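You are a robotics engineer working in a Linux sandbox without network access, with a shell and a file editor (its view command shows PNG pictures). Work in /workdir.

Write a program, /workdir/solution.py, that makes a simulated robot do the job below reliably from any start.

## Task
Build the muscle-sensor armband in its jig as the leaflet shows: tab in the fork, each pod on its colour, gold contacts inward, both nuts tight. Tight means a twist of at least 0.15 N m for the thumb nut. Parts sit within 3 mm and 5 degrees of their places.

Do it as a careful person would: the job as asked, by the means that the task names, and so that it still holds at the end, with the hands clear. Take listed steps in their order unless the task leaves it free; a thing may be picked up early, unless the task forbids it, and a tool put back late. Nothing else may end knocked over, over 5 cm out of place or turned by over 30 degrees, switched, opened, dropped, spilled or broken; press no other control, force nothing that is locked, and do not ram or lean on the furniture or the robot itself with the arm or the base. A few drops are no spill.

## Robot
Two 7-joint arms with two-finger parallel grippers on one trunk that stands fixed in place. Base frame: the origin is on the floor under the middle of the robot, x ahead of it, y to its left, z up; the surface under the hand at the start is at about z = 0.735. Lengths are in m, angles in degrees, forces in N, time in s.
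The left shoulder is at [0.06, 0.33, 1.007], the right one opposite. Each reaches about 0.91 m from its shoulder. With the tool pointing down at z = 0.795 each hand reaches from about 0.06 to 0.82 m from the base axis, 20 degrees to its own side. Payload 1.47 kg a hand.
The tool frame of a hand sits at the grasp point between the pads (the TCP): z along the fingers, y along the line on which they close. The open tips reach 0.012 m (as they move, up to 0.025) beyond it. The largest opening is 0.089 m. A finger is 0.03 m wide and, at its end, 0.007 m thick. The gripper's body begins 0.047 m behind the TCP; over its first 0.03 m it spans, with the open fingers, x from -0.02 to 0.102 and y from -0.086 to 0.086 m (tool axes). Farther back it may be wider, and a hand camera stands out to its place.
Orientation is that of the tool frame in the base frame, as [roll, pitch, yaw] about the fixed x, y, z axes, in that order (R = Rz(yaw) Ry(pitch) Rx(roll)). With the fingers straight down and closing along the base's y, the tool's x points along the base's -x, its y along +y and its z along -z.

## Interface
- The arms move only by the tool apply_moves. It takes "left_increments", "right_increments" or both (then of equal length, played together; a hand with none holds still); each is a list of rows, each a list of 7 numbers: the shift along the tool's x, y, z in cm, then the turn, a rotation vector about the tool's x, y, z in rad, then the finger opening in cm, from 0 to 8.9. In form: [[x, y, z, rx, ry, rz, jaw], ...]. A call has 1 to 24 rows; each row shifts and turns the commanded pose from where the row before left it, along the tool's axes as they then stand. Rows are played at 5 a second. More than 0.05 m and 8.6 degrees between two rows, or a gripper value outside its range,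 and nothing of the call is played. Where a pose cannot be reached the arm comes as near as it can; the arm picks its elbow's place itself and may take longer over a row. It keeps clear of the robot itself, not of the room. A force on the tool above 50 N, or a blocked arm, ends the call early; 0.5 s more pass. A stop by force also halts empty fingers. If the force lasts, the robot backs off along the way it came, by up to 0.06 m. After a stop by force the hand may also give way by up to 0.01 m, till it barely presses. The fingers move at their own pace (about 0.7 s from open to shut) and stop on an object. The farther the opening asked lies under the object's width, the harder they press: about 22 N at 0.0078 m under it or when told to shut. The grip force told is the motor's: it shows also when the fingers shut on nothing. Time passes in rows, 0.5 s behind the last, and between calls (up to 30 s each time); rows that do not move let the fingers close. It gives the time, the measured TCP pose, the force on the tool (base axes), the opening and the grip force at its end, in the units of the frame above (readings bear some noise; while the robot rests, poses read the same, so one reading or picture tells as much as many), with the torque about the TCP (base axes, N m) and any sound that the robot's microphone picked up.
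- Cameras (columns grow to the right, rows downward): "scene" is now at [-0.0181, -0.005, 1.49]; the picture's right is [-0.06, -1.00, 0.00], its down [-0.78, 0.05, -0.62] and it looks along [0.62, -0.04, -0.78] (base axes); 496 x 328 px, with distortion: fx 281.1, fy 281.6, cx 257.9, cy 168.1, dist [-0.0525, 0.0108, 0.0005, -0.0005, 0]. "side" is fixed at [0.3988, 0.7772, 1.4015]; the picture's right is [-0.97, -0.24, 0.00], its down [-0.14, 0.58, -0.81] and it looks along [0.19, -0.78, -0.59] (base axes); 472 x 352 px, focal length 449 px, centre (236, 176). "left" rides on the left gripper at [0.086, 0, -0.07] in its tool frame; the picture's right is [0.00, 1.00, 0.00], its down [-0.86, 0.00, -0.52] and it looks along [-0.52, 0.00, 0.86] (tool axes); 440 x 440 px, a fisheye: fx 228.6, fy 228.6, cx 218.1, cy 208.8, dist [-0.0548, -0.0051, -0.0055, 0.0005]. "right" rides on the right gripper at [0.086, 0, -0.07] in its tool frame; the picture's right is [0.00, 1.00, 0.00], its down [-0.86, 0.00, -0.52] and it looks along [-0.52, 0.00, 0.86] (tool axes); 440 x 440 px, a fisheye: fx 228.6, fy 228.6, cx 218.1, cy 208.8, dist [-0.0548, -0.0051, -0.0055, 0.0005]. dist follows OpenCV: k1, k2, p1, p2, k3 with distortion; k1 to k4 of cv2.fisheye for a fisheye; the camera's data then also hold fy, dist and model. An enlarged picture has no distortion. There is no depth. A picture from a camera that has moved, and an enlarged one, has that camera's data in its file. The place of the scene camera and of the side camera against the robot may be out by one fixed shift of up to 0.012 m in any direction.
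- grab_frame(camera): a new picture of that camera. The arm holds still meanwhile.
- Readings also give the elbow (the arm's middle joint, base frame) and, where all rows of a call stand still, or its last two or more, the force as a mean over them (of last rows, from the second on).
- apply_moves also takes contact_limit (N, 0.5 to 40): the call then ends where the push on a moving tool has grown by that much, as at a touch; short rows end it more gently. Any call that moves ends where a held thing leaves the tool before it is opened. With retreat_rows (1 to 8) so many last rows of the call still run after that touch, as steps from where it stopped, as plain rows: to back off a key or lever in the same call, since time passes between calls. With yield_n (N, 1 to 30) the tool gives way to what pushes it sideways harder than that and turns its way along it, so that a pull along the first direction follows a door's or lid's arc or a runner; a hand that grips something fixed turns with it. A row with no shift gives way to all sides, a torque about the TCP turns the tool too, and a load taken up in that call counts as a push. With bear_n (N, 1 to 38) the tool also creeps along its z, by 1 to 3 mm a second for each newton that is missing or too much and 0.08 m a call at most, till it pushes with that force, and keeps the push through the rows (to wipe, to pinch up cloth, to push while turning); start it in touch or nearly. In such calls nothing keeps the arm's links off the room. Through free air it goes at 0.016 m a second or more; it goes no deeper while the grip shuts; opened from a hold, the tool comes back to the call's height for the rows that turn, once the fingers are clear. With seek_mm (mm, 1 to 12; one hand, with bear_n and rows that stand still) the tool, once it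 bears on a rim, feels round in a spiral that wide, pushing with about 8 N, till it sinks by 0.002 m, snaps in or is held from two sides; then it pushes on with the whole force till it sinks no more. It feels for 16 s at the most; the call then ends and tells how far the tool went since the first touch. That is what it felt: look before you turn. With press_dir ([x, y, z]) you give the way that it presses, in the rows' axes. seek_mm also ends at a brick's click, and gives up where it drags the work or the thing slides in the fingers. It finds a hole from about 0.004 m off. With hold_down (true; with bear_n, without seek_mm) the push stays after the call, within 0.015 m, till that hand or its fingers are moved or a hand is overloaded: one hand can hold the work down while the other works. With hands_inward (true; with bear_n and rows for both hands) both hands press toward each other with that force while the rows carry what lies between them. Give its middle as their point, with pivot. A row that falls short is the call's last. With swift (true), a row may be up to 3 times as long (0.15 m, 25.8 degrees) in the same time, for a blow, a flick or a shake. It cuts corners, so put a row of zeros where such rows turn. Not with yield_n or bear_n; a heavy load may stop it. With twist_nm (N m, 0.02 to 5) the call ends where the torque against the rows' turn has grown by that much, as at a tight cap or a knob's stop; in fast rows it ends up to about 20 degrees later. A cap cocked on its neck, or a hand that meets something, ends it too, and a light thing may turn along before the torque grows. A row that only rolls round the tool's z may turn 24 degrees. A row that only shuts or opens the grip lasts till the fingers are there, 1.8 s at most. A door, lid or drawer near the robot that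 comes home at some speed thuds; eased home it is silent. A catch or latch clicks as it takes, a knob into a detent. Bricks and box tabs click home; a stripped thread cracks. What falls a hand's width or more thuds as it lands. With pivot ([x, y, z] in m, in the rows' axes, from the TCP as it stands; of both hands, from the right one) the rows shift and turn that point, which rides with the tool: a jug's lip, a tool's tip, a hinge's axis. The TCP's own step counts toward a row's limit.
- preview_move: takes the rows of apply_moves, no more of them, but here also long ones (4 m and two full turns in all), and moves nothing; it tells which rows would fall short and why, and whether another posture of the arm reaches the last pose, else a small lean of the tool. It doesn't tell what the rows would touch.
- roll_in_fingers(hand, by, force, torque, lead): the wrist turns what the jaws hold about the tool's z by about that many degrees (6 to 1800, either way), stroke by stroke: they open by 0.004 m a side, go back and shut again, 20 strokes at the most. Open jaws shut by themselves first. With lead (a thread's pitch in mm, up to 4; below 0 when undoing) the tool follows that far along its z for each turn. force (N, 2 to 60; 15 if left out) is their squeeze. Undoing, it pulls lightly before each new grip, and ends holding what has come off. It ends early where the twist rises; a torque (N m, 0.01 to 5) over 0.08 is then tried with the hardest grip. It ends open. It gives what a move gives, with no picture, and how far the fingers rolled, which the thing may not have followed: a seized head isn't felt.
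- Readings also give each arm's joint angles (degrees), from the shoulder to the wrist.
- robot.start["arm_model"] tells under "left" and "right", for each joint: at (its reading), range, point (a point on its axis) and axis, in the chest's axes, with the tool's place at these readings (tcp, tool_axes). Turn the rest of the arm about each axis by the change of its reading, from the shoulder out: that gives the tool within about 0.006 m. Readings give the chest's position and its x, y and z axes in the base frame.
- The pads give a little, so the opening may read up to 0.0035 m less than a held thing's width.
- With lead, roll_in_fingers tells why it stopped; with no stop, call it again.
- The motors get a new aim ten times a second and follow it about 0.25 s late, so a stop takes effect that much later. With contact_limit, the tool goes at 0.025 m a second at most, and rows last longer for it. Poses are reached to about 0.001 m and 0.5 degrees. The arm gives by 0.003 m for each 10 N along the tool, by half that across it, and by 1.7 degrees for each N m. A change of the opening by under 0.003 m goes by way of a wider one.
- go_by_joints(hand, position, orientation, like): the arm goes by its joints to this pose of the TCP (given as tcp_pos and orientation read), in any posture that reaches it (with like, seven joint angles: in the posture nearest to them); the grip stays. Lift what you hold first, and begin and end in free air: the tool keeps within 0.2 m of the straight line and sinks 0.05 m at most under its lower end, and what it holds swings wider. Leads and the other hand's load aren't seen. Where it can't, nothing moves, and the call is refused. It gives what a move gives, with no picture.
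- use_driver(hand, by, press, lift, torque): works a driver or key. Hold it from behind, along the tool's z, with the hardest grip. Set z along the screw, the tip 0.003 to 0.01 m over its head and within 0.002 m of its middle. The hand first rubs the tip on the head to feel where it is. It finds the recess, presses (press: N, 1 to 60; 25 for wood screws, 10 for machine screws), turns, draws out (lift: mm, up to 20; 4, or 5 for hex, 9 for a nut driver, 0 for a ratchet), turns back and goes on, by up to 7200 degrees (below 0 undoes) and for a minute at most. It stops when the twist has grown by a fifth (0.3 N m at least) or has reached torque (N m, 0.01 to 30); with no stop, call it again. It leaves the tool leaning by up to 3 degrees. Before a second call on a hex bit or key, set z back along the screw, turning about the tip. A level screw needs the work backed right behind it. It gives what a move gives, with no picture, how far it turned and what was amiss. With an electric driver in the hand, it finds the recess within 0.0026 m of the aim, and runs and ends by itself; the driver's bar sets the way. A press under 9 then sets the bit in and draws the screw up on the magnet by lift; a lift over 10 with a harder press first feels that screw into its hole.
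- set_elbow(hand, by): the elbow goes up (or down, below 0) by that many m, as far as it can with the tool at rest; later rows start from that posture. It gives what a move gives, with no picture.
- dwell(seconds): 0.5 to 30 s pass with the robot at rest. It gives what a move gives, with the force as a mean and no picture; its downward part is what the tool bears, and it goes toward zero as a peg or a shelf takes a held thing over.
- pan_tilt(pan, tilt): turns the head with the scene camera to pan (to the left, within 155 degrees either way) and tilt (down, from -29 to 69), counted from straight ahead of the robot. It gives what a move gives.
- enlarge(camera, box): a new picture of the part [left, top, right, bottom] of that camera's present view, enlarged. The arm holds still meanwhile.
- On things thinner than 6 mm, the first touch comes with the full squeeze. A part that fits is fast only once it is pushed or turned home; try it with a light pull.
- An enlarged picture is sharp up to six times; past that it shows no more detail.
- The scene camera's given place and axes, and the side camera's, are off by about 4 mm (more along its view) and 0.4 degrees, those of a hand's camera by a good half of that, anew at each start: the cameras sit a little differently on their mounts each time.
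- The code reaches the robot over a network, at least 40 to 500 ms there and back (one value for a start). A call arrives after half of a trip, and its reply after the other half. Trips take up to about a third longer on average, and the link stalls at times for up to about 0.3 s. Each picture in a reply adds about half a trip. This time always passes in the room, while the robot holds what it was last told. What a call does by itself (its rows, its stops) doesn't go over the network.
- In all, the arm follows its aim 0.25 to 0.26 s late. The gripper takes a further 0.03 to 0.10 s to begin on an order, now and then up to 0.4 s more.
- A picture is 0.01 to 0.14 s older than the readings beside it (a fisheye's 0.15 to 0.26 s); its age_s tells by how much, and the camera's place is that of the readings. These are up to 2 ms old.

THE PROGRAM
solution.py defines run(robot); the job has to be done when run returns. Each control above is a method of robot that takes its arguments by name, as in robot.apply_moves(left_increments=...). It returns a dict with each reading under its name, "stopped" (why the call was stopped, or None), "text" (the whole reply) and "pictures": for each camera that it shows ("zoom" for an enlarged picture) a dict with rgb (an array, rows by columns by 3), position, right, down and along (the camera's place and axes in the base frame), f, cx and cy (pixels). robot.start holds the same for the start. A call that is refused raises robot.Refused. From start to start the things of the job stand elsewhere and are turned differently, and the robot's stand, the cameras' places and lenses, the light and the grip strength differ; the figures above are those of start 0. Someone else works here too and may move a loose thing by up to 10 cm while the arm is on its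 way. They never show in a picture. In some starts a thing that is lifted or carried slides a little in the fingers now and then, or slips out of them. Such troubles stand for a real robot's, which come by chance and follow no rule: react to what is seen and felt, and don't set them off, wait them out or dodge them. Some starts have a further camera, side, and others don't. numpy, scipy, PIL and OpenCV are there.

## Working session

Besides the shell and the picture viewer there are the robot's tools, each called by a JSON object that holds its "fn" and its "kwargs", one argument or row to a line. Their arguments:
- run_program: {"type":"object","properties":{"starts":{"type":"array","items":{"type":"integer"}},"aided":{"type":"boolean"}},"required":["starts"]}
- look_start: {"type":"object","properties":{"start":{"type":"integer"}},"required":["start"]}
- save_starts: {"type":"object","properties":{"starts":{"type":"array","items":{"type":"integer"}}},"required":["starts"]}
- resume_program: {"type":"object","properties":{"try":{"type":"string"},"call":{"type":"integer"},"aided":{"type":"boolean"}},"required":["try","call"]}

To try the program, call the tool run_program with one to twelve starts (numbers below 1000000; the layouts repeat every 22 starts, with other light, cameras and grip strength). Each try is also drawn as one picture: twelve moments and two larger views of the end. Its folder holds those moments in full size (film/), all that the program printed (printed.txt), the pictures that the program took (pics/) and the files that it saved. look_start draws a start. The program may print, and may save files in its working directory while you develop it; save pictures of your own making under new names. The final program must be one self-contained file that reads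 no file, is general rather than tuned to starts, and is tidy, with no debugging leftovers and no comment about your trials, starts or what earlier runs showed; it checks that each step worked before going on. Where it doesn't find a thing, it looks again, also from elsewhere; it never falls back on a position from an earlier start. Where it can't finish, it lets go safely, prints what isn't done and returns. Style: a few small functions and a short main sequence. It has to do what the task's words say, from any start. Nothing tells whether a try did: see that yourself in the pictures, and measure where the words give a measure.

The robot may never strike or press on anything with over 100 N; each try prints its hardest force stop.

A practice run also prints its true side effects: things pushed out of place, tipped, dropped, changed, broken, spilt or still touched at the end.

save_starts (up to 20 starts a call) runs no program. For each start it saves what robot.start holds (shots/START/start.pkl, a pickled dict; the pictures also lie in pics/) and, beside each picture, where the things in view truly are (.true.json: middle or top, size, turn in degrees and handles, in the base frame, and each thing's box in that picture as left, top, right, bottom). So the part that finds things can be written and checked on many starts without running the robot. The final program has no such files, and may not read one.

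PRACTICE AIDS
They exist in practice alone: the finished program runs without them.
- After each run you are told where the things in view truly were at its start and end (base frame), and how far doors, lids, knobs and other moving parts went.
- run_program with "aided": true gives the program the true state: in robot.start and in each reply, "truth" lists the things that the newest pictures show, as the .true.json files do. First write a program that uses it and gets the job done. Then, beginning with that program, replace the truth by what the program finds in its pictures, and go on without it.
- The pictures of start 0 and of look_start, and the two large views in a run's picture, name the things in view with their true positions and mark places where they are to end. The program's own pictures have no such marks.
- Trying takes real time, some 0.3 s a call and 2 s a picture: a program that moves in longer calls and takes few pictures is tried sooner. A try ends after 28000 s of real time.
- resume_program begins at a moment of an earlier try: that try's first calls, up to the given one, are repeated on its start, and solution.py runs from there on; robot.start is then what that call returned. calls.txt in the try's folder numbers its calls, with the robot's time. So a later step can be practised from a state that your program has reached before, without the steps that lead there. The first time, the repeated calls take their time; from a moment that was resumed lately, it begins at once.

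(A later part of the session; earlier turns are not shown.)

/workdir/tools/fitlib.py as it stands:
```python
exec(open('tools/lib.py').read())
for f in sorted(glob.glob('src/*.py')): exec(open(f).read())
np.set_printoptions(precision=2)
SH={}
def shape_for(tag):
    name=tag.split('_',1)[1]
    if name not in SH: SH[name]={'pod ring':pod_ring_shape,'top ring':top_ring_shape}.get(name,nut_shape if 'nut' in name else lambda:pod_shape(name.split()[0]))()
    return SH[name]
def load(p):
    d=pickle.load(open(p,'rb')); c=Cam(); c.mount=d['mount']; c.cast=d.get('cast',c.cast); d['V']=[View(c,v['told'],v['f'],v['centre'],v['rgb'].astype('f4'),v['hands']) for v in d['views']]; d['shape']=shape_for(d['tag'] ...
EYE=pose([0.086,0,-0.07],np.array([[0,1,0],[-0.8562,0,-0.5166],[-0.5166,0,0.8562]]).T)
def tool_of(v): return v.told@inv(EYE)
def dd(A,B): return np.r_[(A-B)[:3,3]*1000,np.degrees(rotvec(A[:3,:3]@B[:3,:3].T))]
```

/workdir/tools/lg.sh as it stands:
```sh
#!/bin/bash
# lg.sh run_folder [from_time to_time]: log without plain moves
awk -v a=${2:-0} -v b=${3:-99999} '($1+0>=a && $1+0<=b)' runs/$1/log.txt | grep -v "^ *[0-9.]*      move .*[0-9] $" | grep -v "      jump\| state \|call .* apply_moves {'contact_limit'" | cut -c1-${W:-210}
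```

View /workdir/v/m1.jpg

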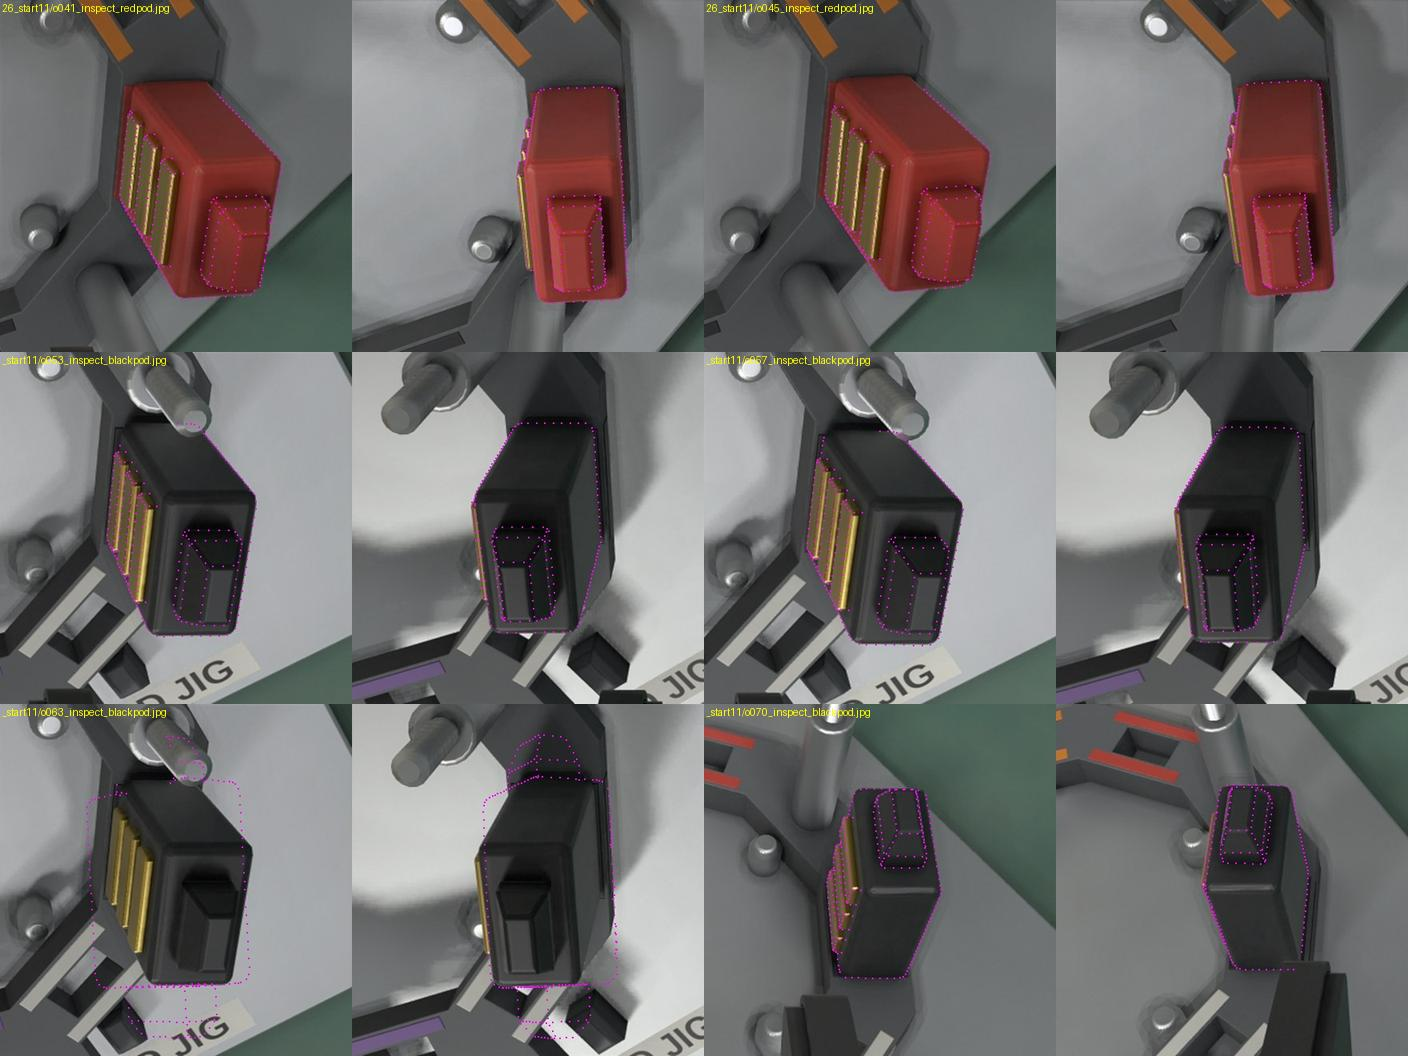

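```bash
cd /workdir; W=200 tools/lg.sh 026_start11 0 1000 | grep -v "lower: sunk" | head -70; python3 - <<'E'
import cv2,glob,numpy as np
fs=sorted(glob.glob('/workdir/runs/026_start11/o*_survey.jpg'))
print(cv2.imread(fs[0]).shape)
E
```

```text
 683.5 survey o001 real 13 total 481 cpu 7 rss 158
 683.5   plan red pod ('left', '(-24.2 -0.8 22.0|yaw 0.0 tilt 60.0)', 0.0168, '(841.6 445.0 773.2|yaw 172.2 tilt 29.8)') real 1.8
 683.5 TRANSFER red pod seat (819.8 448.8 749.0|yaw -143.8 tilt 89.8)
 699.9   inspect red pod True o002 g0.87 m89 (819.9 448.9 748.6|yaw -113.3 tilt 89.9) d[ 0.1  0.1 -0.4] r[-0.2 -0.1 -0.1]  real 12
 699.9   plan red pod ('left', '(-19.8 -0.8 16.2|yaw 180.0 tilt 45.0)', 0.0168, '(835.9 446.0 768.4|yaw -7.6 tilt 44.9)') real 1.8
 727.5   measure red pod o003 g0.84 m102 (525.3 138.1 853.3|yaw -138.3 tilt 89.3) in tool d[-1.3  0.5  0.3] r[ 0.7  0.7 -0. ] 
 747.6   inspect red pod True o004 g0.85 m99 (526.0 138.7 748.1|yaw 55.5 tilt 89.8) d[ 1.   0.7 -0.1] r[ 0.2 -0.2 -0.3]  real 12
 747.6 RESULT red pod not seated (526.0 138.7 748.1|yaw 55.5 tilt 89.8)
 756.3 survey o005 real 13 total 567 cpu 26 rss 195
 756.3   plan red pod ('right', '(-18.2 -0.8 46.5|yaw -0.0 tilt 60.0)', 0.0168, '(479.4 139.6 766.2|yaw 179.6 tilt 30.2)') real 6.0
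 756.3 TRANSFER red pod seat (526.0 138.7 748.1|yaw 55.5 tilt 89.8)
 776.5   inspect red pod True o006 g0.87 m101 (524.2 139.2 747.9|yaw -170.7 tilt 89.7) d[-1.8  0.6 -0.2] r[-0.3  0.5  0.1]  real 11
 776.5   plan red pod ('right', '(-18.2 -0.8 46.5|yaw -0.0 tilt 60.0)', 0.0168, '(477.8 140.2 766.4|yaw 179.8 tilt 29.7)') real 4.8
 802.4   measure red pod o007 g0.81 m67 (484.2 219.2 825.3|yaw 135.4 tilt 0.6) in tool d[-1.5 -0.2  2. ] r[ 0.4 -0.4  0.1] 
 821.3   inspect red pod True o008 g0.85 m85 (486.4 219.1 733.9|yaw 134.8 tilt 0.5) d[ 0.4  1.1 -1.4] r[-0.4 -0.3 -0.2]  real 12
 821.3 RESULT red pod not seated (486.4 219.1 733.9|yaw 134.8 tilt 0.5)
 832.1 survey o009 real 18 total 662 cpu 53 rss 205
 832.1   plan red pod ('left', '(4.0 -0.8 50.0|yaw 180.0 tilt 0.0)', 0.0168, '(483.9 222.8 783.8|yaw -45.2 tilt 0.5)') real 2.6
 832.1 TRANSFER red pod seat (486.4 219.1 733.9|yaw 134.8 tilt 0.5)
 846.5   inspect red pod True o010 g0.85 m95 (487.3 218.7 734.9|yaw 134.8 tilt 0.1) d[ 0.9 -0.4  1. ] r[0.3 0.4 0.1]  real 12
 846.5   plan red pod ('left', '(4.0 -0.8 50.0|yaw 180.0 tilt 0.0)', 0.0168, '(485.1 222.1 784.9|yaw -45.2 tilt 0.1)') real 2.5
 865.9   measure red pod o011 g0.89 m96 (736.1 157.7 822.3|yaw -143.6 tilt 1.0) in tool d[-0.4  0.1  0.2] r[-0.9  0.7 -0.2] 
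 874.2      move 412 left 2 {'step': 0.001, 'contact_limit': 4} (733.9 157.0 804.8|yaw 36.2 tilt 1.3) d[ 0.6 -0.4 13.6] r[-0.1 -0.2  0.1] F [-0.5, 0.0, 0.4] gap 17.1 20.6 ey 0.26 q3 -1 q7 50 STOP
 877.5      move 414 left 2 {'step': 0.001, 'contact_limit': 4} (732.8 157.3 804.9|yaw 36.2 tilt 1.3) d[ 0.2 -0.6 13.7] r[-0.1 -0.2  0.1] F [0.1, 0.1, 0.2] gap 17.1 20.9 ey 0.26 q3 -1 q7 50 STOP
 880.7      move 416 left 2 {'step': 0.001, 'contact_limit': 4} (734.1 157.4 804.9|yaw 36.2 tilt 1.3) d[ 0.5 -1.5 13.7] r[-0.1 -0.2  0.1] F [1.1, -0.2, -0.6] gap 17.1 20.8 ey 0.26 q3 -1 q7 50 STOP
 883.7      move 418 left 2 {'step': 0.001, 'contact_limit': 4} (733.0 158.8 805.1|yaw 36.2 tilt 1.3) d[ 0.2 -0.4 13.9] r[-0.1 -0.2  0.1] F [1.2, -0.5, 0.8] gap 17.1 20.9 ey 0.26 q3 -1 q7 50 STOP
 886.8      move 420 left 2 {'step': 0.001, 'contact_limit': 4} (731.0 155.2 804.6|yaw 36.2 tilt 1.4) d[-1.1 -0.7 13.4] r[ 0.  -0.1  0.1] F [0.0, 1.2, 0.0] gap 17.1 21.3 ey 0.26 q3 -1 q7 50 STOP
 891.8      move 422 left 2 {'step': 0.001, 'contact_limit': 4} (734.0 154.9 796.3|yaw 36.1 tilt 1.4) d[ 0.2 -0.5  5.1] r[ 0.  -0.1 -0. ] F [0.4, 1.0, 0.9] gap 17.1 21.2 ey 0.26 q3 -1 q7 50 STOP
 893.8      move 423 left 1 {'step': 0.001, 'contact_limit': 12} (735.0 154.6 796.2|yaw 36.2 tilt 1.0) d[ 1.2 -0.8  6. ] r[ 0.  -0.5  0.1] F [-2.1, 0.3, 7.8] gap 17.1 20.9 ey 0.26 q3 -1 q7 51 STOP
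 893.8   pushed: left 3.0
 896.9      move 425 left 2 {'step': 0.015} (735.9 154.3 858.5|yaw 36.2 tilt 1.5) d[-0.2  0.2 -7.7] r[ 0.   0.5 -0. ] F [0.3, -0.1, -0.3] gap 22.1 0.1 ey 0.26 q3 -1 q7 50 STOP
 902.6   inspect red pod True o012 g0.56 m35 (737.4 157.2 745.7|yaw -143.3 tilt 7.8) d[ 1.3 -1.3  2.3] r[6.  4.7 0.3]  real 12
 902.6 RESULT red pod not seated (737.4 157.2 745.7|yaw -143.3 tilt 7.8)
 912.0 survey o013 real 15 total 771 cpu 74 rss 205
 912.0   plan red pod ('left', '(4.0 -0.8 50.0|yaw 180.0 tilt 0.0)', 0.0168, '(736.8 150.6 795.3|yaw 36.7 tilt 5.6)') real 2.6
 912.0 TRANSFER red pod seat (737.4 157.2 745.7|yaw -143.3 tilt 7.8)
 928.7      move 445 left 1 {'step': 0.02} (728.3 123.2 867.3|yaw 36.7 tilt 5.5) d[ 2.6 -0.5  2.3] r[ 0.  -0.2 -0. ] F [-0.1, 0.6, 0.6] gap 27.7 0.1 ey 0.24 q3 -1 q7 56 STOP
 930.3   inspect red pod True o014 g0.86 m95 (737.3 157.2 745.2|yaw -143.7 tilt 7.8) d[-0.1  0.  -0.5] r[ 0.2 -0.1 -0.4]  real 14
 930.3   plan red pod ('left', '(4.0 -0.8 50.0|yaw 180.0 tilt 0.0)', 0.0168, '(736.6 150.4 794.8|yaw 36.3 tilt 5.8)') real 1.7
 947.9 TROUBLE the red pod is not in the fingers
 947.9 CLEAR the red pod is not in the fingers
 948.9    call 454 apply_moves {} stopped: stopped in row 3 (left hand): the held thing left the tool; the commanded pose is now the measured one | left joints allow a turn about the tool's z of: [230
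 948.9      move 454 left 2 {'step': 0.015} (731.1 151.9 885.4|yaw 36.2 tilt 6.0) d[ 15.2   1.9 -57.3] r[ 0.2  0.1 -0.1] F [0.0, 0.2, 0.5] gap 0.3 17.2 ey 0.25 q3 -2 q7 53 STOP
 953.4 survey o015 real 13 total 832 cpu 92 rss 206
 953.4   found red pod 0.42 (726.8 118.2 750.8|yaw -58.7 tilt 90.0)
 953.4 SEEK red pod 0.41534799053739097 (726.8 118.2 750.8|yaw -58.7 tilt 90.0) [array([0.7, 0.2, 0.8])]
 972.0    flipped red 0.71 120 -> 0.78 142
 972.0   inspect red pod True o016 g0.44 m50 g0.71 m120 g0.78 m142 (767.1 148.6 756.3|yaw 121.0 tilt 89.8) d[40.2 30.5  5.6] r[ 21.6 -36.5 174.5]  real 19
 972.0   sought 1.00 (767.1 148.6 756.3|yaw 121.0 tilt 89.8)
 972.0   plan red pod ('left', '(1.5 -24.6 27.0|yaw 30.0 tilt 90.0)', 0.054, '(748.9 126.2 778.7|yaw 120.9 tilt 2.7)') real 1.9
 972.0 TRANSFER red pod seat (767.1 148.6 756.3|yaw 121.0 tilt 89.8)
 997.1   inspect red pod True o017 g0.79 m150 (767.2 148.3 755.3|yaw 120.8 tilt 89.9) d[ 0.1 -0.4 -1. ] r[-1.2 -0.3  0. ]  real 16
 997.1   plan red pod ('left', '(1.5 -24.6 27.0|yaw 30.0 tilt 90.0)', 0.054, '(748.9 126.3 778.1|yaw 120.9 tilt 3.8)') real 3.3
(611, 1340, 3)
```

View /workdir/runs/026_start11/o001_survey.jpg

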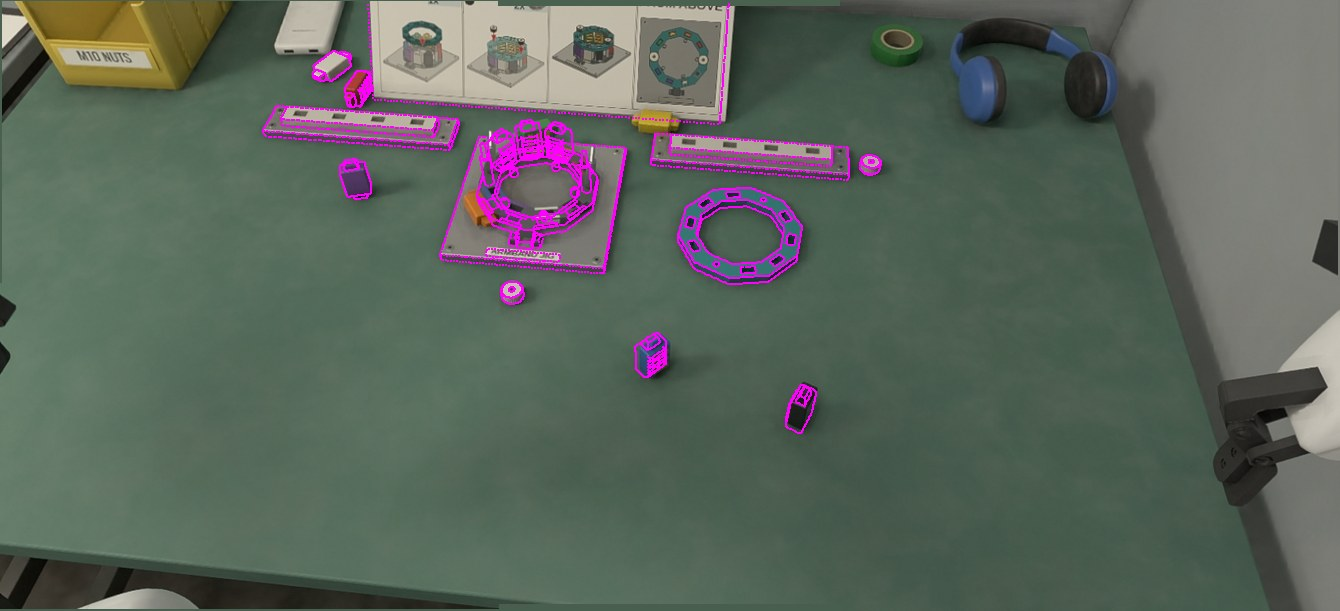

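```bash
cd /workdir; W=200 tools/lg.sh 025_start11 0 720 | grep -v "lower: sunk" | cut -c1-190 | head -120
```

```text
  48.1 calibrate left (705.2 200.6 735.3|yaw -89.9 tilt 0.0) mount [ 0.5 -2.4  0. ] [-0.08, 0.19, -0.2] [('o001', '0.74'), ('o002', '0.78'), ('o003', '0.55'), ('o004', '0.57'), ('o005', '0.7
  81.3 calibrate right (705.2 200.6 735.3|yaw -89.9 tilt 0.0) mount [-0.3 -0.5  1.8] [0.0, 0.04, 0.05] [('o007', '0.49'), ('o008', '0.41'), ('o009', '0.53'), ('o010', '0.54')] leaflet (845.1
  90.4 survey o011 real 385 total 529 cpu 128 rss 432
  90.4   found pod ring 0.81 (533.4 344.3 735.3|yaw 120.9 tilt 0.0)
  90.4   found green pod 0.76 (655.9 487.5 735.3|yaw -8.8 tilt 0.0)
  90.4   found yellow pod 0.90 (536.4 129.2 735.3|yaw 41.4 tilt 0.0)
  90.4   found orange pod 0.88 (714.2 238.9 743.3|yaw 141.3 tilt 0.0)
  90.4   found red pod 0.72 (874.2 441.7 748.3|yaw 115.7 tilt 90.0)
  90.4   found black pod 0.69 (452.5 -83.1 735.3|yaw 155.0 tilt 0.0)
  90.4   found white pod 0.80 (866.0 505.4 744.3|yaw 64.1 tilt 90.0)
  90.4   found purple pod 0.79 (684.5 394.0 735.3|yaw 108.9 tilt 0.0)
  90.4   found blue pod 0.67 (695.2 105.1 735.3|yaw -31.0 tilt 0.0)
  90.4   found top ring 0.95 (670.1 -18.8 735.3|yaw 155.2 tilt 0.0)
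  90.4   found first nut 0.82 (564.2 201.2 735.3|yaw 44.5 tilt 0.0)
  90.4   found second nut 0.86 (785.8 -157.4 735.3|yaw 119.4 tilt 0.0)
  90.4 SEEK green pod 0.7563340083776416 (655.9 487.5 735.3|yaw -8.8 tilt 0.0) []
 131.2   inspect green pod True o012 g0.84 m99 (655.3 487.7 735.9|yaw -10.4 tilt 0.4) d[-0.6  0.2  0.6] r[-0.1 -0.4 -1.5]  real 18
 131.2   sought 1.00 (655.3 487.7 735.9|yaw -10.4 tilt 0.4)
 131.2 SEEK red pod 0.7216064557636943 (874.2 441.7 748.3|yaw 115.7 tilt 90.0) []
 148.3   inspect red pod True o013 g0.83 m126 (819.8 448.8 749.0|yaw -143.8 tilt 89.8) d[-54.3   7.1   0.7] r[ -24.8 -178.1    0.3]  real 22
 148.3   sought 1.00 (819.8 448.8 749.0|yaw -143.8 tilt 89.8)
 148.3 SEEK black pod 0.6932401885065452 (452.5 -83.1 735.3|yaw 155.0 tilt 0.0) []
 165.8   inspect black pod True o014 g0.81 m89 (450.1 -80.9 734.8|yaw 156.9 tilt 0.0) d[-2.5  2.1 -0.5] r[ 0. -0.  2.]  real 18
 165.8   sought 1.00 (450.1 -80.9 734.8|yaw 156.9 tilt 0.0)
 165.8 SEEK white pod 0.7986267625129218 (866.0 505.4 744.3|yaw 64.1 tilt 90.0) []
 184.1   inspect white pod True o015 g0.86 m127 (865.6 504.9 744.5|yaw 64.2 tilt 89.5) d[-0.3 -0.4  0.2] r[-0.2 -0.4  0.1]  real 16
 184.1   sought 1.00 (865.6 504.9 744.5|yaw 64.2 tilt 89.5)
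 184.1 SEEK purple pod 0.7941742203478831 (684.5 394.0 735.3|yaw 108.9 tilt 0.0) []
 201.7   inspect purple pod True o016 g0.86 m112 (684.4 394.1 735.1|yaw 108.1 tilt 0.2) d[-0.1  0.  -0.2] r[-0.  -0.2 -0.9]  real 19
 201.7   sought 1.00 (684.4 394.1 735.1|yaw 108.1 tilt 0.2)
 201.7 SEEK blue pod 0.6737026375850307 (695.2 105.1 735.3|yaw -31.0 tilt 0.0) []
 213.8   inspect blue pod True o017 g0.77 m103 (694.7 105.8 735.0|yaw -33.0 tilt 0.2) d[-0.5  0.8 -0.3] r[-0.2  0.  -2. ]  real 18
 213.8   sought 1.00 (694.7 105.8 735.0|yaw -33.0 tilt 0.2)
 213.8   plan blue pod ('left', '(0.0 -0.8 50.0|yaw -90.0 tilt 0.0)', 0.026, '(694.3 105.3 785.0|yaw -123.0 tilt 0.2)') real 3.2
 213.8 TRANSFER blue pod aside (694.7 105.8 735.0|yaw -33.0 tilt 0.2)
 228.6   inspect blue pod True o018 g0.77 m125 (694.3 105.6 735.1|yaw -33.3 tilt 0.1) d[-0.4 -0.2  0.1] r[ 0.2  0.1 -0.3]  real 18
 228.6   plan blue pod ('left', '(0.0 -0.8 50.0|yaw -90.0 tilt 0.0)', 0.026, '(694.0 104.9 785.1|yaw -123.3 tilt 0.1)') real 1.7
 246.2   measure blue pod o019 g0.00 m4 (495.2 63.2 822.8|yaw -44.9 tilt 0.9) in tool d[-7.4  5.6 -0.1] r[-0.5 -0.7  0. ] 
 246.2 TROUBLE the blue pod is not in the fingers
 246.2 CLEAR the blue pod is not in the fingers
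 252.6 survey o020 real 78 total 833 cpu 196 rss 432
 252.6   found blue pod 0.69 (493.3 54.3 735.3|yaw -46.1 tilt 0.0)
 252.6 SEEK blue pod 0.6940096900030295 (493.3 54.3 735.3|yaw -46.1 tilt 0.0) [array([0.5, 0.1, 0.8])]
 292.6   inspect blue pod True o021 g0.76 m111 (492.1 55.6 735.4|yaw -44.6 tilt 0.2) d[-1.2  1.3  0.1] r[-0.  -0.2  1.5]  real 21
 292.6   sought 1.00 (492.1 55.6 735.4|yaw -44.6 tilt 0.2)
 292.6   plan orange pod ('left', '(0.0 -0.8 50.0|yaw 90.0 tilt 0.0)', 0.026, '(714.7 239.6 793.3|yaw -128.7 tilt 0.0)') real 1.3
 292.6 TRANSFER orange pod aside (714.2 238.9 743.3|yaw 141.3 tilt 0.0)
 309.7   inspect orange pod True o022 g0.85 m104 (713.9 239.6 743.1|yaw 141.5 tilt 0.2) d[-0.3  0.7 -0.2] r[ 0.1 -0.1  0.2]  real 14
 309.7   plan orange pod ('left', '(0.0 -0.8 50.0|yaw 90.0 tilt 0.0)', 0.026, '(714.3 240.1 793.1|yaw -128.5 tilt 0.2)') real 2.0
 327.1    call 143 go_by_joints {'hand': 'left', 'position': [0.48656568542494943, 0.19056568542494984, 0.872264383497573], 'orientation': [179.99999999999997, 0.0, -135.00000000000003], 'li
 327.1 TROUBLE the left arm was stopped on its way
 327.1 CLEAR the left arm was stopped on its way
 332.4 survey o023 real 30 total 953 cpu 220 rss 432
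 332.4   found orange pod 0.89 (665.9 215.9 743.3|yaw 141.5 tilt 0.0)
 332.4   plan orange pod ('left', '(0.0 -0.8 50.0|yaw 180.0 tilt 0.0)', 0.0168, '(666.4 216.5 793.3|yaw -38.5 tilt 0.0)') real 1.1
 332.4 TRANSFER orange pod aside (665.9 215.9 743.3|yaw 141.5 tilt 0.0)
 352.5   inspect orange pod True o024 g0.84 m95 (665.0 216.5 742.9|yaw 139.9 tilt 0.1) d[-0.9  0.6 -0.4] r[-0.1  0.1 -1.6]  real 20
 352.5   plan orange pod ('left', '(0.0 -0.8 50.0|yaw 180.0 tilt 0.0)', 0.0168, '(665.6 217.2 792.9|yaw -40.1 tilt 0.1)') real 1.9
 370.3   measure orange pod o025 g0.83 m93 (487.0 189.7 821.5|yaw 135.3 tilt 1.5) in tool d[ 0.3 -0.5  0.6] r[-0.7  1.5 -0.4] 
 389.7   inspect orange pod True o026 g0.82 m94 (487.3 192.3 735.1|yaw 134.8 tilt 0.1) d[ 1.3  2.3 -0.2] r[-0.1 -0.  -0.2]  real 26
 389.7 RESULT orange pod not seated (487.3 192.3 735.1|yaw 134.8 tilt 0.1)
 397.1 survey o027 real 31 total 1084 cpu 242 rss 432
 397.1   plan pod ring ('left', '(42.9 31.2 27.5|yaw 126.0 tilt 0.0)', 0.0185, '(484.7 365.1 762.8|yaw -113.1 tilt 0.0)') real 2.9
 397.1 TRANSFER pod ring seat (533.4 344.3 735.3|yaw 120.9 tilt 0.0)
 415.6   inspect pod ring True o028 g0.69 m706 (533.0 344.8 734.9|yaw 120.9 tilt 0.2) d[-0.4  0.4 -0.3] r[ 0.1 -0.1 -0. ]  real 35
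 415.6   plan pod ring ('left', '(42.9 31.2 27.5|yaw 126.0 tilt 0.0)', 0.0185, '(484.2 365.5 762.4|yaw -113.1 tilt 0.2)') real 2.4
 441.8   measure pod ring o029 g0.74 m648 (705.5 201.6 820.9|yaw -89.6 tilt 0.2) in tool d[ 0.4 -0.6  1. ] r[-0.1  0.1 -0.5] 
 456.5   pushed: left 0.3
 465.2   inspect pod ring True o030 g0.62 m569 (704.7 201.3 742.8|yaw -89.7 tilt 0.2) d[-0.5  0.7 -0.4] r[-0.   0.2  0.3]  real 36
 465.2 RESULT pod ring done (704.7 201.3 742.8|yaw -89.7 tilt 0.2)
 481.8 survey o031 real 25 total 1253 cpu 277 rss 432
 481.8   plan green pod ('left', '(0.0 -0.8 50.0|yaw -0.0 tilt 0.0)', 0.0168, '(654.8 487.0 785.9|yaw -10.4 tilt 0.4)') real 2.1
 481.8 TRANSFER green pod seat (655.3 487.7 735.9|yaw -10.4 tilt 0.4)
 499.6   inspect green pod True o032 g0.82 m88 (655.5 487.4 735.4|yaw -10.4 tilt 0.2) d[ 0.2 -0.4 -0.4] r[-0.1  0.5 -0. ]  real 14
 499.6   plan green pod ('left', '(0.0 -0.8 50.0|yaw -0.0 tilt 0.0)', 0.0168, '(655.5 486.7 785.4|yaw -10.4 tilt 0.2)') real 1.4
 519.2   measure green pod o033 g0.82 m84 (735.8 246.2 822.3|yaw -35.5 tilt 2.1) in tool d[-1.3 -1.1 -0.2] r[0.1 2.2 0. ] 
 529.9   pushed: left -0.3
 538.5   inspect green pod True o034 g0.82 m94 (735.7 244.3 743.9|yaw -35.5 tilt 0.4) d[0.2 0.  0.5] r[-0.4 -0.1  0.2]  real 32
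 538.5 RESULT green pod done (735.7 244.3 743.9|yaw -35.5 tilt 0.4)
 548.0 survey o035 real 21 total 1368 cpu 302 rss 432
 548.0   plan yellow pod ('left', '(4.0 -0.8 50.0|yaw -0.0 tilt 0.0)', 0.0168, '(539.9 131.3 785.3|yaw 41.4 tilt 0.0)') real 12.7
 548.0 TRANSFER yellow pod seat (536.4 129.2 735.3|yaw 41.4 tilt 0.0)
 568.5   inspect yellow pod True o036 g0.81 m87 (535.5 130.0 735.2|yaw 41.0 tilt 0.1) d[-0.8  0.8 -0.1] r[-0.1 -0.1 -0.4]  real 17
 568.5   plan yellow pod ('left', '(4.0 -0.8 50.0|yaw -0.0 tilt 0.0)', 0.0168, '(539.0 132.1 785.2|yaw 41.0 tilt 0.1)') real 2.9
 590.5   measure yellow pod o037 g0.69 m69 (755.6 218.5 821.0|yaw -71.5 tilt 1.8) in tool d[-0.5 -0.1  1.2] r[-0.4  1.6 -0.3] 
 600.0      move 270 left 2 {'step': 0.001, 'contact_limit': 4} (755.9 212.6 801.4|yaw -71.8 tilt 1.2) d[-0.3  0.4  9.1] r[-0.4 -0.3 -0.2] F [0.5, -2.5, 0.6] gap 16.8 20.6 ey 0.28 q3 -0 q7 -
 602.8      move 271 left 1 {'step': 0.001, 'contact_limit': 12} (755.9 212.2 795.1|yaw -71.5 tilt 1.3) d[-0.3 -0.   3.8] r[-0.4 -0.   0.1] F [-2.4, -3.1, 5.8] gap 16.8 20.1 ey 0.28 q3 -0 q7
 602.8   pushed: left 0.8
 606.2      move 273 left 2 {'step': 0.015} (757.0 211.4 860.7|yaw -71.5 tilt 1.6) d[ 0.7  0.7 -4.4] r[ 0.3 -0.1 -0. ] F [0.0, -0.5, 0.3] gap 22.2 0.2 ey 0.28 q3 -0 q7 -61 STOP
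 611.8   inspect yellow pod True o038 g0.77 m81 (755.5 217.9 743.8|yaw -71.3 tilt 0.7) d[0.5 0.  0.5] r[-0.6 -0.4  0.4]  real 28
 611.8 RESULT yellow pod done (755.5 217.9 743.8|yaw -71.3 tilt 0.7)
 620.4 survey o039 real 21 total 1499 cpu 328 rss 432
 620.4   plan orange pod ('left', '(4.0 -0.8 50.0|yaw 180.0 tilt 0.0)', 0.0168, '(485.1 195.7 785.1|yaw -45.2 tilt 0.1)') real 10.5
 620.4 TRANSFER orange pod seat (487.3 192.3 735.1|yaw 134.8 tilt 0.1)
 638.1   inspect orange pod True o040 g0.73 m85 (487.1 192.3 734.9|yaw 134.9 tilt 0.2) d[-0.2  0.  -0.1] r[-0.1  0.   0.1]  real 22
 638.1   plan orange pod ('left', '(4.0 -0.8 50.0|yaw 180.0 tilt 0.0)', 0.0168, '(484.9 195.9 784.9|yaw -45.1 tilt 0.2)') real 10.1
 661.3   measure orange pod o041 g0.88 m104 (755.8 185.6 822.4|yaw -107.3 tilt 1.1) in tool d[ 0.6  0.6 -0.1] r[-1.1  0.7 -0.2] 
 671.7      move 304 left 2 {'step': 0.001, 'contact_limit': 4} (753.5 181.1 793.8|yaw 72.0 tilt 1.4) d[ 0.1 -0.5  2.3] r[ 0.2  0.  -0.2] F [1.1, -0.5, 1.3] gap 16.7 21.1 ey 0.27 q3 -1 q7 83
 671.7   pushed: left 0.3
 680.1   inspect orange pod True o042 g0.82 m77 (755.5 185.5 743.9|yaw -107.9 tilt 0.5) d[0.4 0.3 0.5] r[ 0.5 -0.4 -0.2]  real 16
 680.1 RESULT orange pod done (755.5 185.5 743.9|yaw -107.9 tilt 0.5)
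 690.2 survey o043 real 26 total 1647 cpu 353 rss 432
 690.2   plan red pod None real 1.4
 690.2   plan white pod None real 1.4
 705.4   inspect red pod True o044 g0.82 m126 (820.3 449.3 748.0|yaw -87.2 tilt 89.9) d[ 0.5  0.5 -1. ] r[-0.5 -0.2 -0.2]  real 22
 705.4 CLEAR no grip on the red pod is free
 715.5 survey o045 real 13 total 1703 cpu 365 rss 432
 715.5   plan red pod None real 1.8
 715.5   plan white pod None real 1.1
```

```bash
cd /workdir; python3 - <<'E'
import cv2,glob,numpy as np
fs=sorted(glob.glob('/workdir/runs/025_start11/o*_survey.jpg'))
print(fs)
ims=[]
for f in fs[:12]:
    im=cv2.imread(f)[40:320,280:720].copy()
    cv2.putText(im,f[-15:],(5,15),0,0.5,(0,255,255),1); ims.append(im)
while len(ims)%3: ims.append(0*ims[0])
cv2.imwrite('/workdir/v/m2.jpg',np.vstack([np.hstack(ims[i:i+3]) for i in range(0,len(ims),3)]))
E
```

```text
['/workdir/runs/025_start11/o011_survey.jpg', '/workdir/runs/025_start11/o020_survey.jpg', '/workdir/runs/025_start11/o023_survey.jpg', '/workdir/runs/025_start11/o027_survey.jpg', '/workdir/runs/025_start11/o031_survey.jpg', '/workdir/runs/025_start11/o035_survey.jpg', '/workdir/runs/025_start11/o039_survey.jpg', '/workdir/runs/025_start11/o043_survey.jpg', '/workdir/runs/025_start11/o045_survey.jpg', '/workdir/runs/025_start11/o047_survey.jpg', '/workdir/runs/025_start11/o049_survey.jpg', '/workdir/runs/025_start11/o051_survey.jpg', '/workdir/runs/025_start11/o053_survey.jpg', '/workdir/runs/025_start11/o055_survey.jpg', '/workdir/runs/025_start11/o057_survey.jpg', '/workdir/runs/025_start11/o059_survey.jpg', '/workdir/runs/025_start11/o061_survey.jpg', '/workdir/runs/025_start11/o063_survey.jpg', '/workdir/runs/025_start11/o065_survey.jpg']
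```

View /workdir/v/m2.jpg

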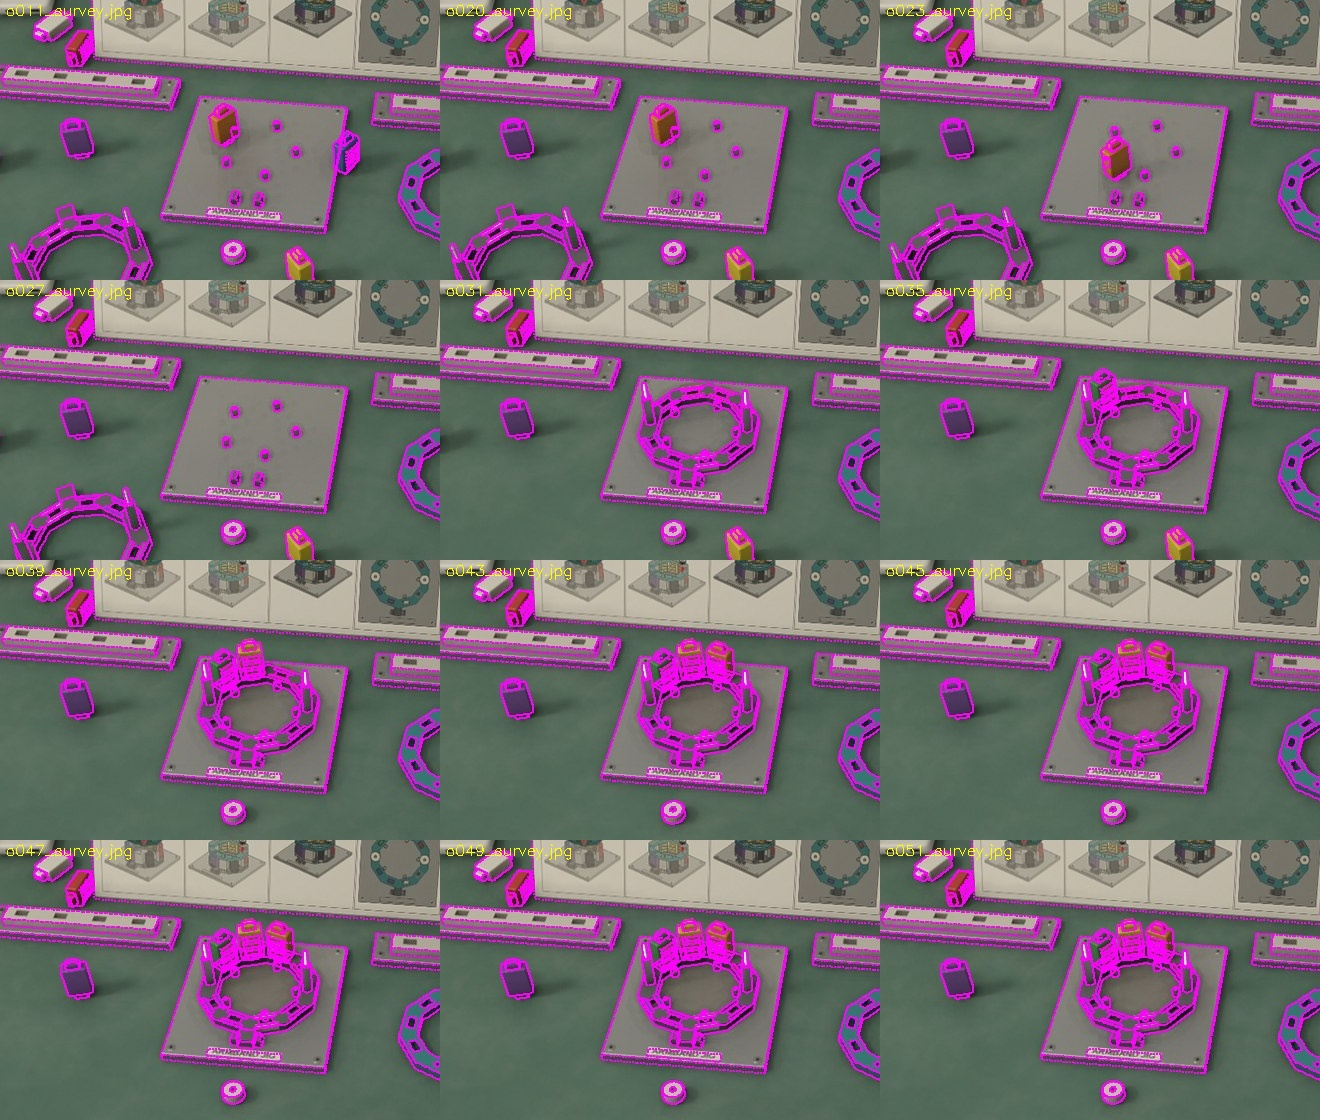

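```bash
cd /workdir; sed -n 251,256p runs/026_start11/log.txt | cut -c1-200; grep -l "leant" runs/*/log.txt; grep -h "leant" runs/*/log.txt | sed 's/.*| the/the/' | cut -c1-70 | sort | uniq -c; cat tools/st.py; python3 - <<'E'
import pickle,glob,numpy as np
for r in sorted(glob.glob('/workdir/runs/0*')):
    fs=sorted(glob.glob(r+'/state_*.pkl'))
    if not fs: continue
    try:
        d=pickle.load(open(fs[0],'rb'))
        print(r[-12:], 'wall y %.3f'%d['rest'][3][0,1], 'r elbow',d['start']['right_elbow'],'r tcp',d['start']['right_tcp_pos'],'l elbow',d['start']['left_elbow'], list(d['start']['pictures']))
    except Exception as e: print(r,e)
E
```

```text
1213.2    call 576 go_by_joints {'hand': 'right', 'position': [0.27, -0.33, 1.02], 'orientation': [180.0, 0.0, 0.0], 'like': [0.028878026295364848, -55.91097740435843, 0.0, 150.08706185686427, 0.00452
1213.2      jump 576 right (270.0 -330.0 1020.0|yaw 0.0 tilt 0.0) d[ 73.9  98.4 -18. ] r[-14.1   2.4  36.2] elbow [-0.04, -0.372, 1.2852] False
1213.2 CLEAR the right arm was stopped on its way
1215.0      move 577 right 2 {'step': 0.015} (340.5 -213.8 1069.8|yaw 35.7 tilt 14.0) d[-0.8  1.  -0.1] r[ 0.1 -0.1  0. ] F [-0.6, -0.2, 0.3] gap 31.5 0.1 ey -0.37 q3 6 q7 -6 
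1216.3      jump 578 right (270.0 -330.0 1020.0|yaw 0.0 tilt 0.0) d[ 0.2 -0.6 -0.6] r[-0.1  0.1 -0.1] elbow [-0.1511, -0.3281, 1.2161] True
1216.3 state 578
runs/009_start2/log.txt
runs/026_start11/log.txt
      1   93.9    call 31 apply_moves {} stopped: stopped in row 12 (right han
      1   95.9    call 32 apply_moves {} stopped: stopped in row 2 (right hand
      1 the right forearm leant on something, up to 33 N / stops so far: 1 / s
      1 the right forearm leant on something, up to 35 N / stops so far: 2 / s
      1 the right forearm leant on something, up to 40 N / stops so far: 4 / s
      1 the right forearm leant on something, up to 40 N / stops so far: 5 / s
      1 the right forearm leant on something, up to 48 N / stops so far: 3 / s
      1 the right forearm leant on something, up to 61 N / stops so far: 6 / s
# offline cell from a dumped state
exec(open('tools/fitlib.py').read())
def cell_from(path):
    d=pickle.load(open(path,'rb'))
    class R: start=d['start']; Refused=ValueError
    cell=Cell(R); cell.link.now.update(d['now'])
    for t,v in zip([cell.jig,cell.leaflet,*cell.parts],d['things']): t.pose,t.grade,t.done,t.last_at,t.not_at,t.pushes=(*v,0)[:6]
    for a,v in zip(cell.arms,d['arms']): a.aim,a.jaw,a.camera.mount=v; a.aim=a.home
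    cell.head.mount,cell.head_pose,cell.floor,cell.wall,cell.clutter=d['rest']
    run=os.path.dirname(path)
    if os.path.exists(run+'/pics/006_zoom.json'):
        from PIL import Image
        P=[dict(json.load(open(f'{run}/pics/{i:03d}_zoom.json')),rgb=np.array(Image.open(f'{run}/pics/{i:03d}_zoom.png').convert('RGB'))) for i in range(6,12)]
        cell.overview=stitch(cell.head,P)
    return cell
def last_state(run): return sorted(glob.glob(f'runs/{run}/state_*.pkl'))[-1]
def fm(T): return '(%.0f %.0f %.0f|yaw %.0f tilt %.0f)'%(*(T[:3,3]*1000),np.degrees(np.arctan2(T[1,0],T[0,0])),min(angle(T[:3,2],Z),angle(T[:3,2],-Z)))
/workdir/runs/009_start1 tuple index out of range
/workdir/runs/009_start2 tuple index out of range
/workdir/runs/009_start3 tuple index out of range
/workdir/runs/009_start4 tuple index out of range
s/013_start1 wall y -0.538 r elbow [0.0969, -0.4032, 1.2958] r tcp [0.4394, -0.1458, 1.0631] l elbow [0.0691, 0.4501, 1.279] ['scene', 'right', 'left', 'side']
s/013_start2 wall y -0.438 r elbow [0.0717, -0.3178, 1.3029] r tcp [0.3904, -0.0322, 1.0553] l elbow [0.0136, 0.3269, 1.2987] ['scene', 'right', 'left', 'side']
s/013_start3 wall y -0.542 r elbow [0.2087, -0.4588, 1.2282] r tcp [0.5955, -0.2809, 0.9959] l elbow [0.014, 0.3838, 1.2979] ['scene', 'right', 'left', 'side']
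s/013_start4 wall y -0.550 r elbow [0.0754, -0.4586, 1.2761] r tcp [0.4757, -0.3112, 0.9955] l elbow [0.0962, 0.3079, 1.301] ['scene', 'right', 'left', 'side']
s/016_start1 wall y -0.538 r elbow [0.0969, -0.4032, 1.2958] r tcp [0.4394, -0.1458, 1.0631] l elbow [0.0691, 0.4501, 1.279] ['scene', 'right', 'left', 'side']
s/016_start3 wall y -0.542 r elbow [0.2087, -0.4588, 1.2282] r tcp [0.5955, -0.2809, 0.9959] l elbow [0.014, 0.3838, 1.2979] ['scene', 'right', 'left', 'side']
s/017_start0 wall y -0.550 r elbow [0.2051, -0.4593, 1.2312] r tcp [0.577, -0.2466, 0.9863] l elbow [0.0654, 0.342, 1.3006] ['scene', 'right', 'left', 'side']
s/017_start2 wall y -0.438 r elbow [0.0717, -0.3178, 1.3029] r tcp [0.3904, -0.0322, 1.0553] l elbow [0.0136, 0.3269, 1.2987] ['scene', 'right', 'left', 'side']
s/017_start3 wall y -0.542 r elbow [0.2087, -0.4588, 1.2282] r tcp [0.5955, -0.2809, 0.9959] l elbow [0.014, 0.3838, 1.2979] ['scene', 'right', 'left', 'side']
s/017_start4 wall y -0.550 r elbow [0.0754, -0.4586, 1.2761] r tcp [0.4757, -0.3112, 0.9955] l elbow [0.0962, 0.3079, 1.301] ['scene', 'right', 'left', 'side']
s/017_start5 wall y -0.546 r elbow [0.0946, -0.39, 1.2961] r tcp [0.4395, -0.1453, 1.0019] l elbow [0.017, 0.4564, 1.2725] ['scene', 'right', 'left', 'side']
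s/017_start6 wall y -0.550 r elbow [0.0811, -0.4466, 1.2801] r tcp [0.4229, -0.1883, 1.0114] l elbow [0.0751, 0.3404, 1.3053] ['scene', 'right', 'left', 'side']
s/017_start7 wall y -0.550 r elbow [0.0844, -0.4457, 1.2795] r tcp [0.4241, -0.1856, 1.0478] l elbow [0.0388, 0.3639, 1.3017] ['scene', 'right', 'left', 'side']
s/017_start8 wall y -0.542 r elbow [0.0362, -0.4041, 1.2936] r tcp [0.3676, -0.1349, 1.0857] l elbow [0.2053, 0.5197, 1.1904] ['scene', 'right', 'left', 'side']
s/020_start7 wall y -0.550 r elbow [0.0844, -0.4457, 1.2795] r tcp [0.4241, -0.1856, 1.0478] l elbow [0.0388, 0.3639, 1.3017] ['scene', 'right', 'left', 'side']
s/021_start7 wall y -0.550 r elbow [0.0844, -0.4457, 1.2795] r tcp [0.4241, -0.1856, 1.0478] l elbow [0.0388, 0.3639, 1.3017] ['scene', 'right', 'left', 'side']
s/022_start7 wall y -0.550 r elbow [0.0844, -0.4457, 1.2795] r tcp [0.4241, -0.1856, 1.0478] l elbow [0.0388, 0.3639, 1.3017] ['scene', 'right', 'left', 'side']
s/024_start7 wall y -0.550 r elbow [0.0844, -0.4457, 1.2795] r tcp [0.4241, -0.1856, 1.0478] l elbow [0.0388, 0.3639, 1.3017] ['scene', 'right', 'left', 'side']
/025_start10 wall y -0.542 r elbow [0.0457, -0.3827, 1.2975] r tcp [0.3756, -0.1107, 1.0787] l elbow [0.0338, 0.4327, 1.2832] ['scene', 'right', 'left', 'side']
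/025_start11 wall y -0.446 r elbow [0.0552, -0.3281, 1.3051] r tcp [0.3874, -0.057, 1.0507] l elbow [0.1, 0.2494, 1.2889] ['scene', 'right', 'left', 'side']
/025_start12 wall y -0.546 r elbow [0.0924, -0.4207, 1.2872] r tcp [0.4339, -0.1619, 1.0473] l elbow [0.0575, 0.3483, 1.3026] ['scene', 'right', 'left', 'side']
/025_start13 wall y -0.510 r elbow [0.0971, -0.3071, 1.3018] r tcp [0.4543, -0.0891, 0.9774] l elbow [0.0694, 0.5183, 1.2367] ['scene', 'right', 'left', 'side']
/025_start14 wall y -0.550 r elbow [0.087, -0.4241, 1.2881] r tcp [0.4306, -0.17, 1.0127] l elbow [0.0965, 0.3176, 1.3001] ['scene', 'right', 'left', 'side']
/025_start15 wall y -0.550 r elbow [0.088, -0.4315, 1.2886] r tcp [0.4292, -0.1726, 1.0149] l elbow [0.0667, 0.3376, 1.3032] ['scene', 'right', 'left', 'side']
/025_start16 wall y -0.550 r elbow [0.0928, -0.4551, 1.2764] r tcp [0.4954, -0.3307, 0.9924] l elbow [0.0626, 0.3477, 1.3051] ['scene', 'right', 'left', 'side']
s/025_start9 wall y -0.550 r elbow [0.0874, -0.4341, 1.2863] r tcp [0.4282, -0.1762, 1.0687] l elbow [0.1004, 0.3051, 1.3017] ['scene', 'right', 'left', 'side']
/026_start11 wall y -0.446 r elbow [0.0552, -0.3281, 1.3051] r tcp [0.3874, -0.057, 1.0507] l elbow [0.1, 0.2494, 1.2889] ['scene', 'right', 'left', 'side']
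```

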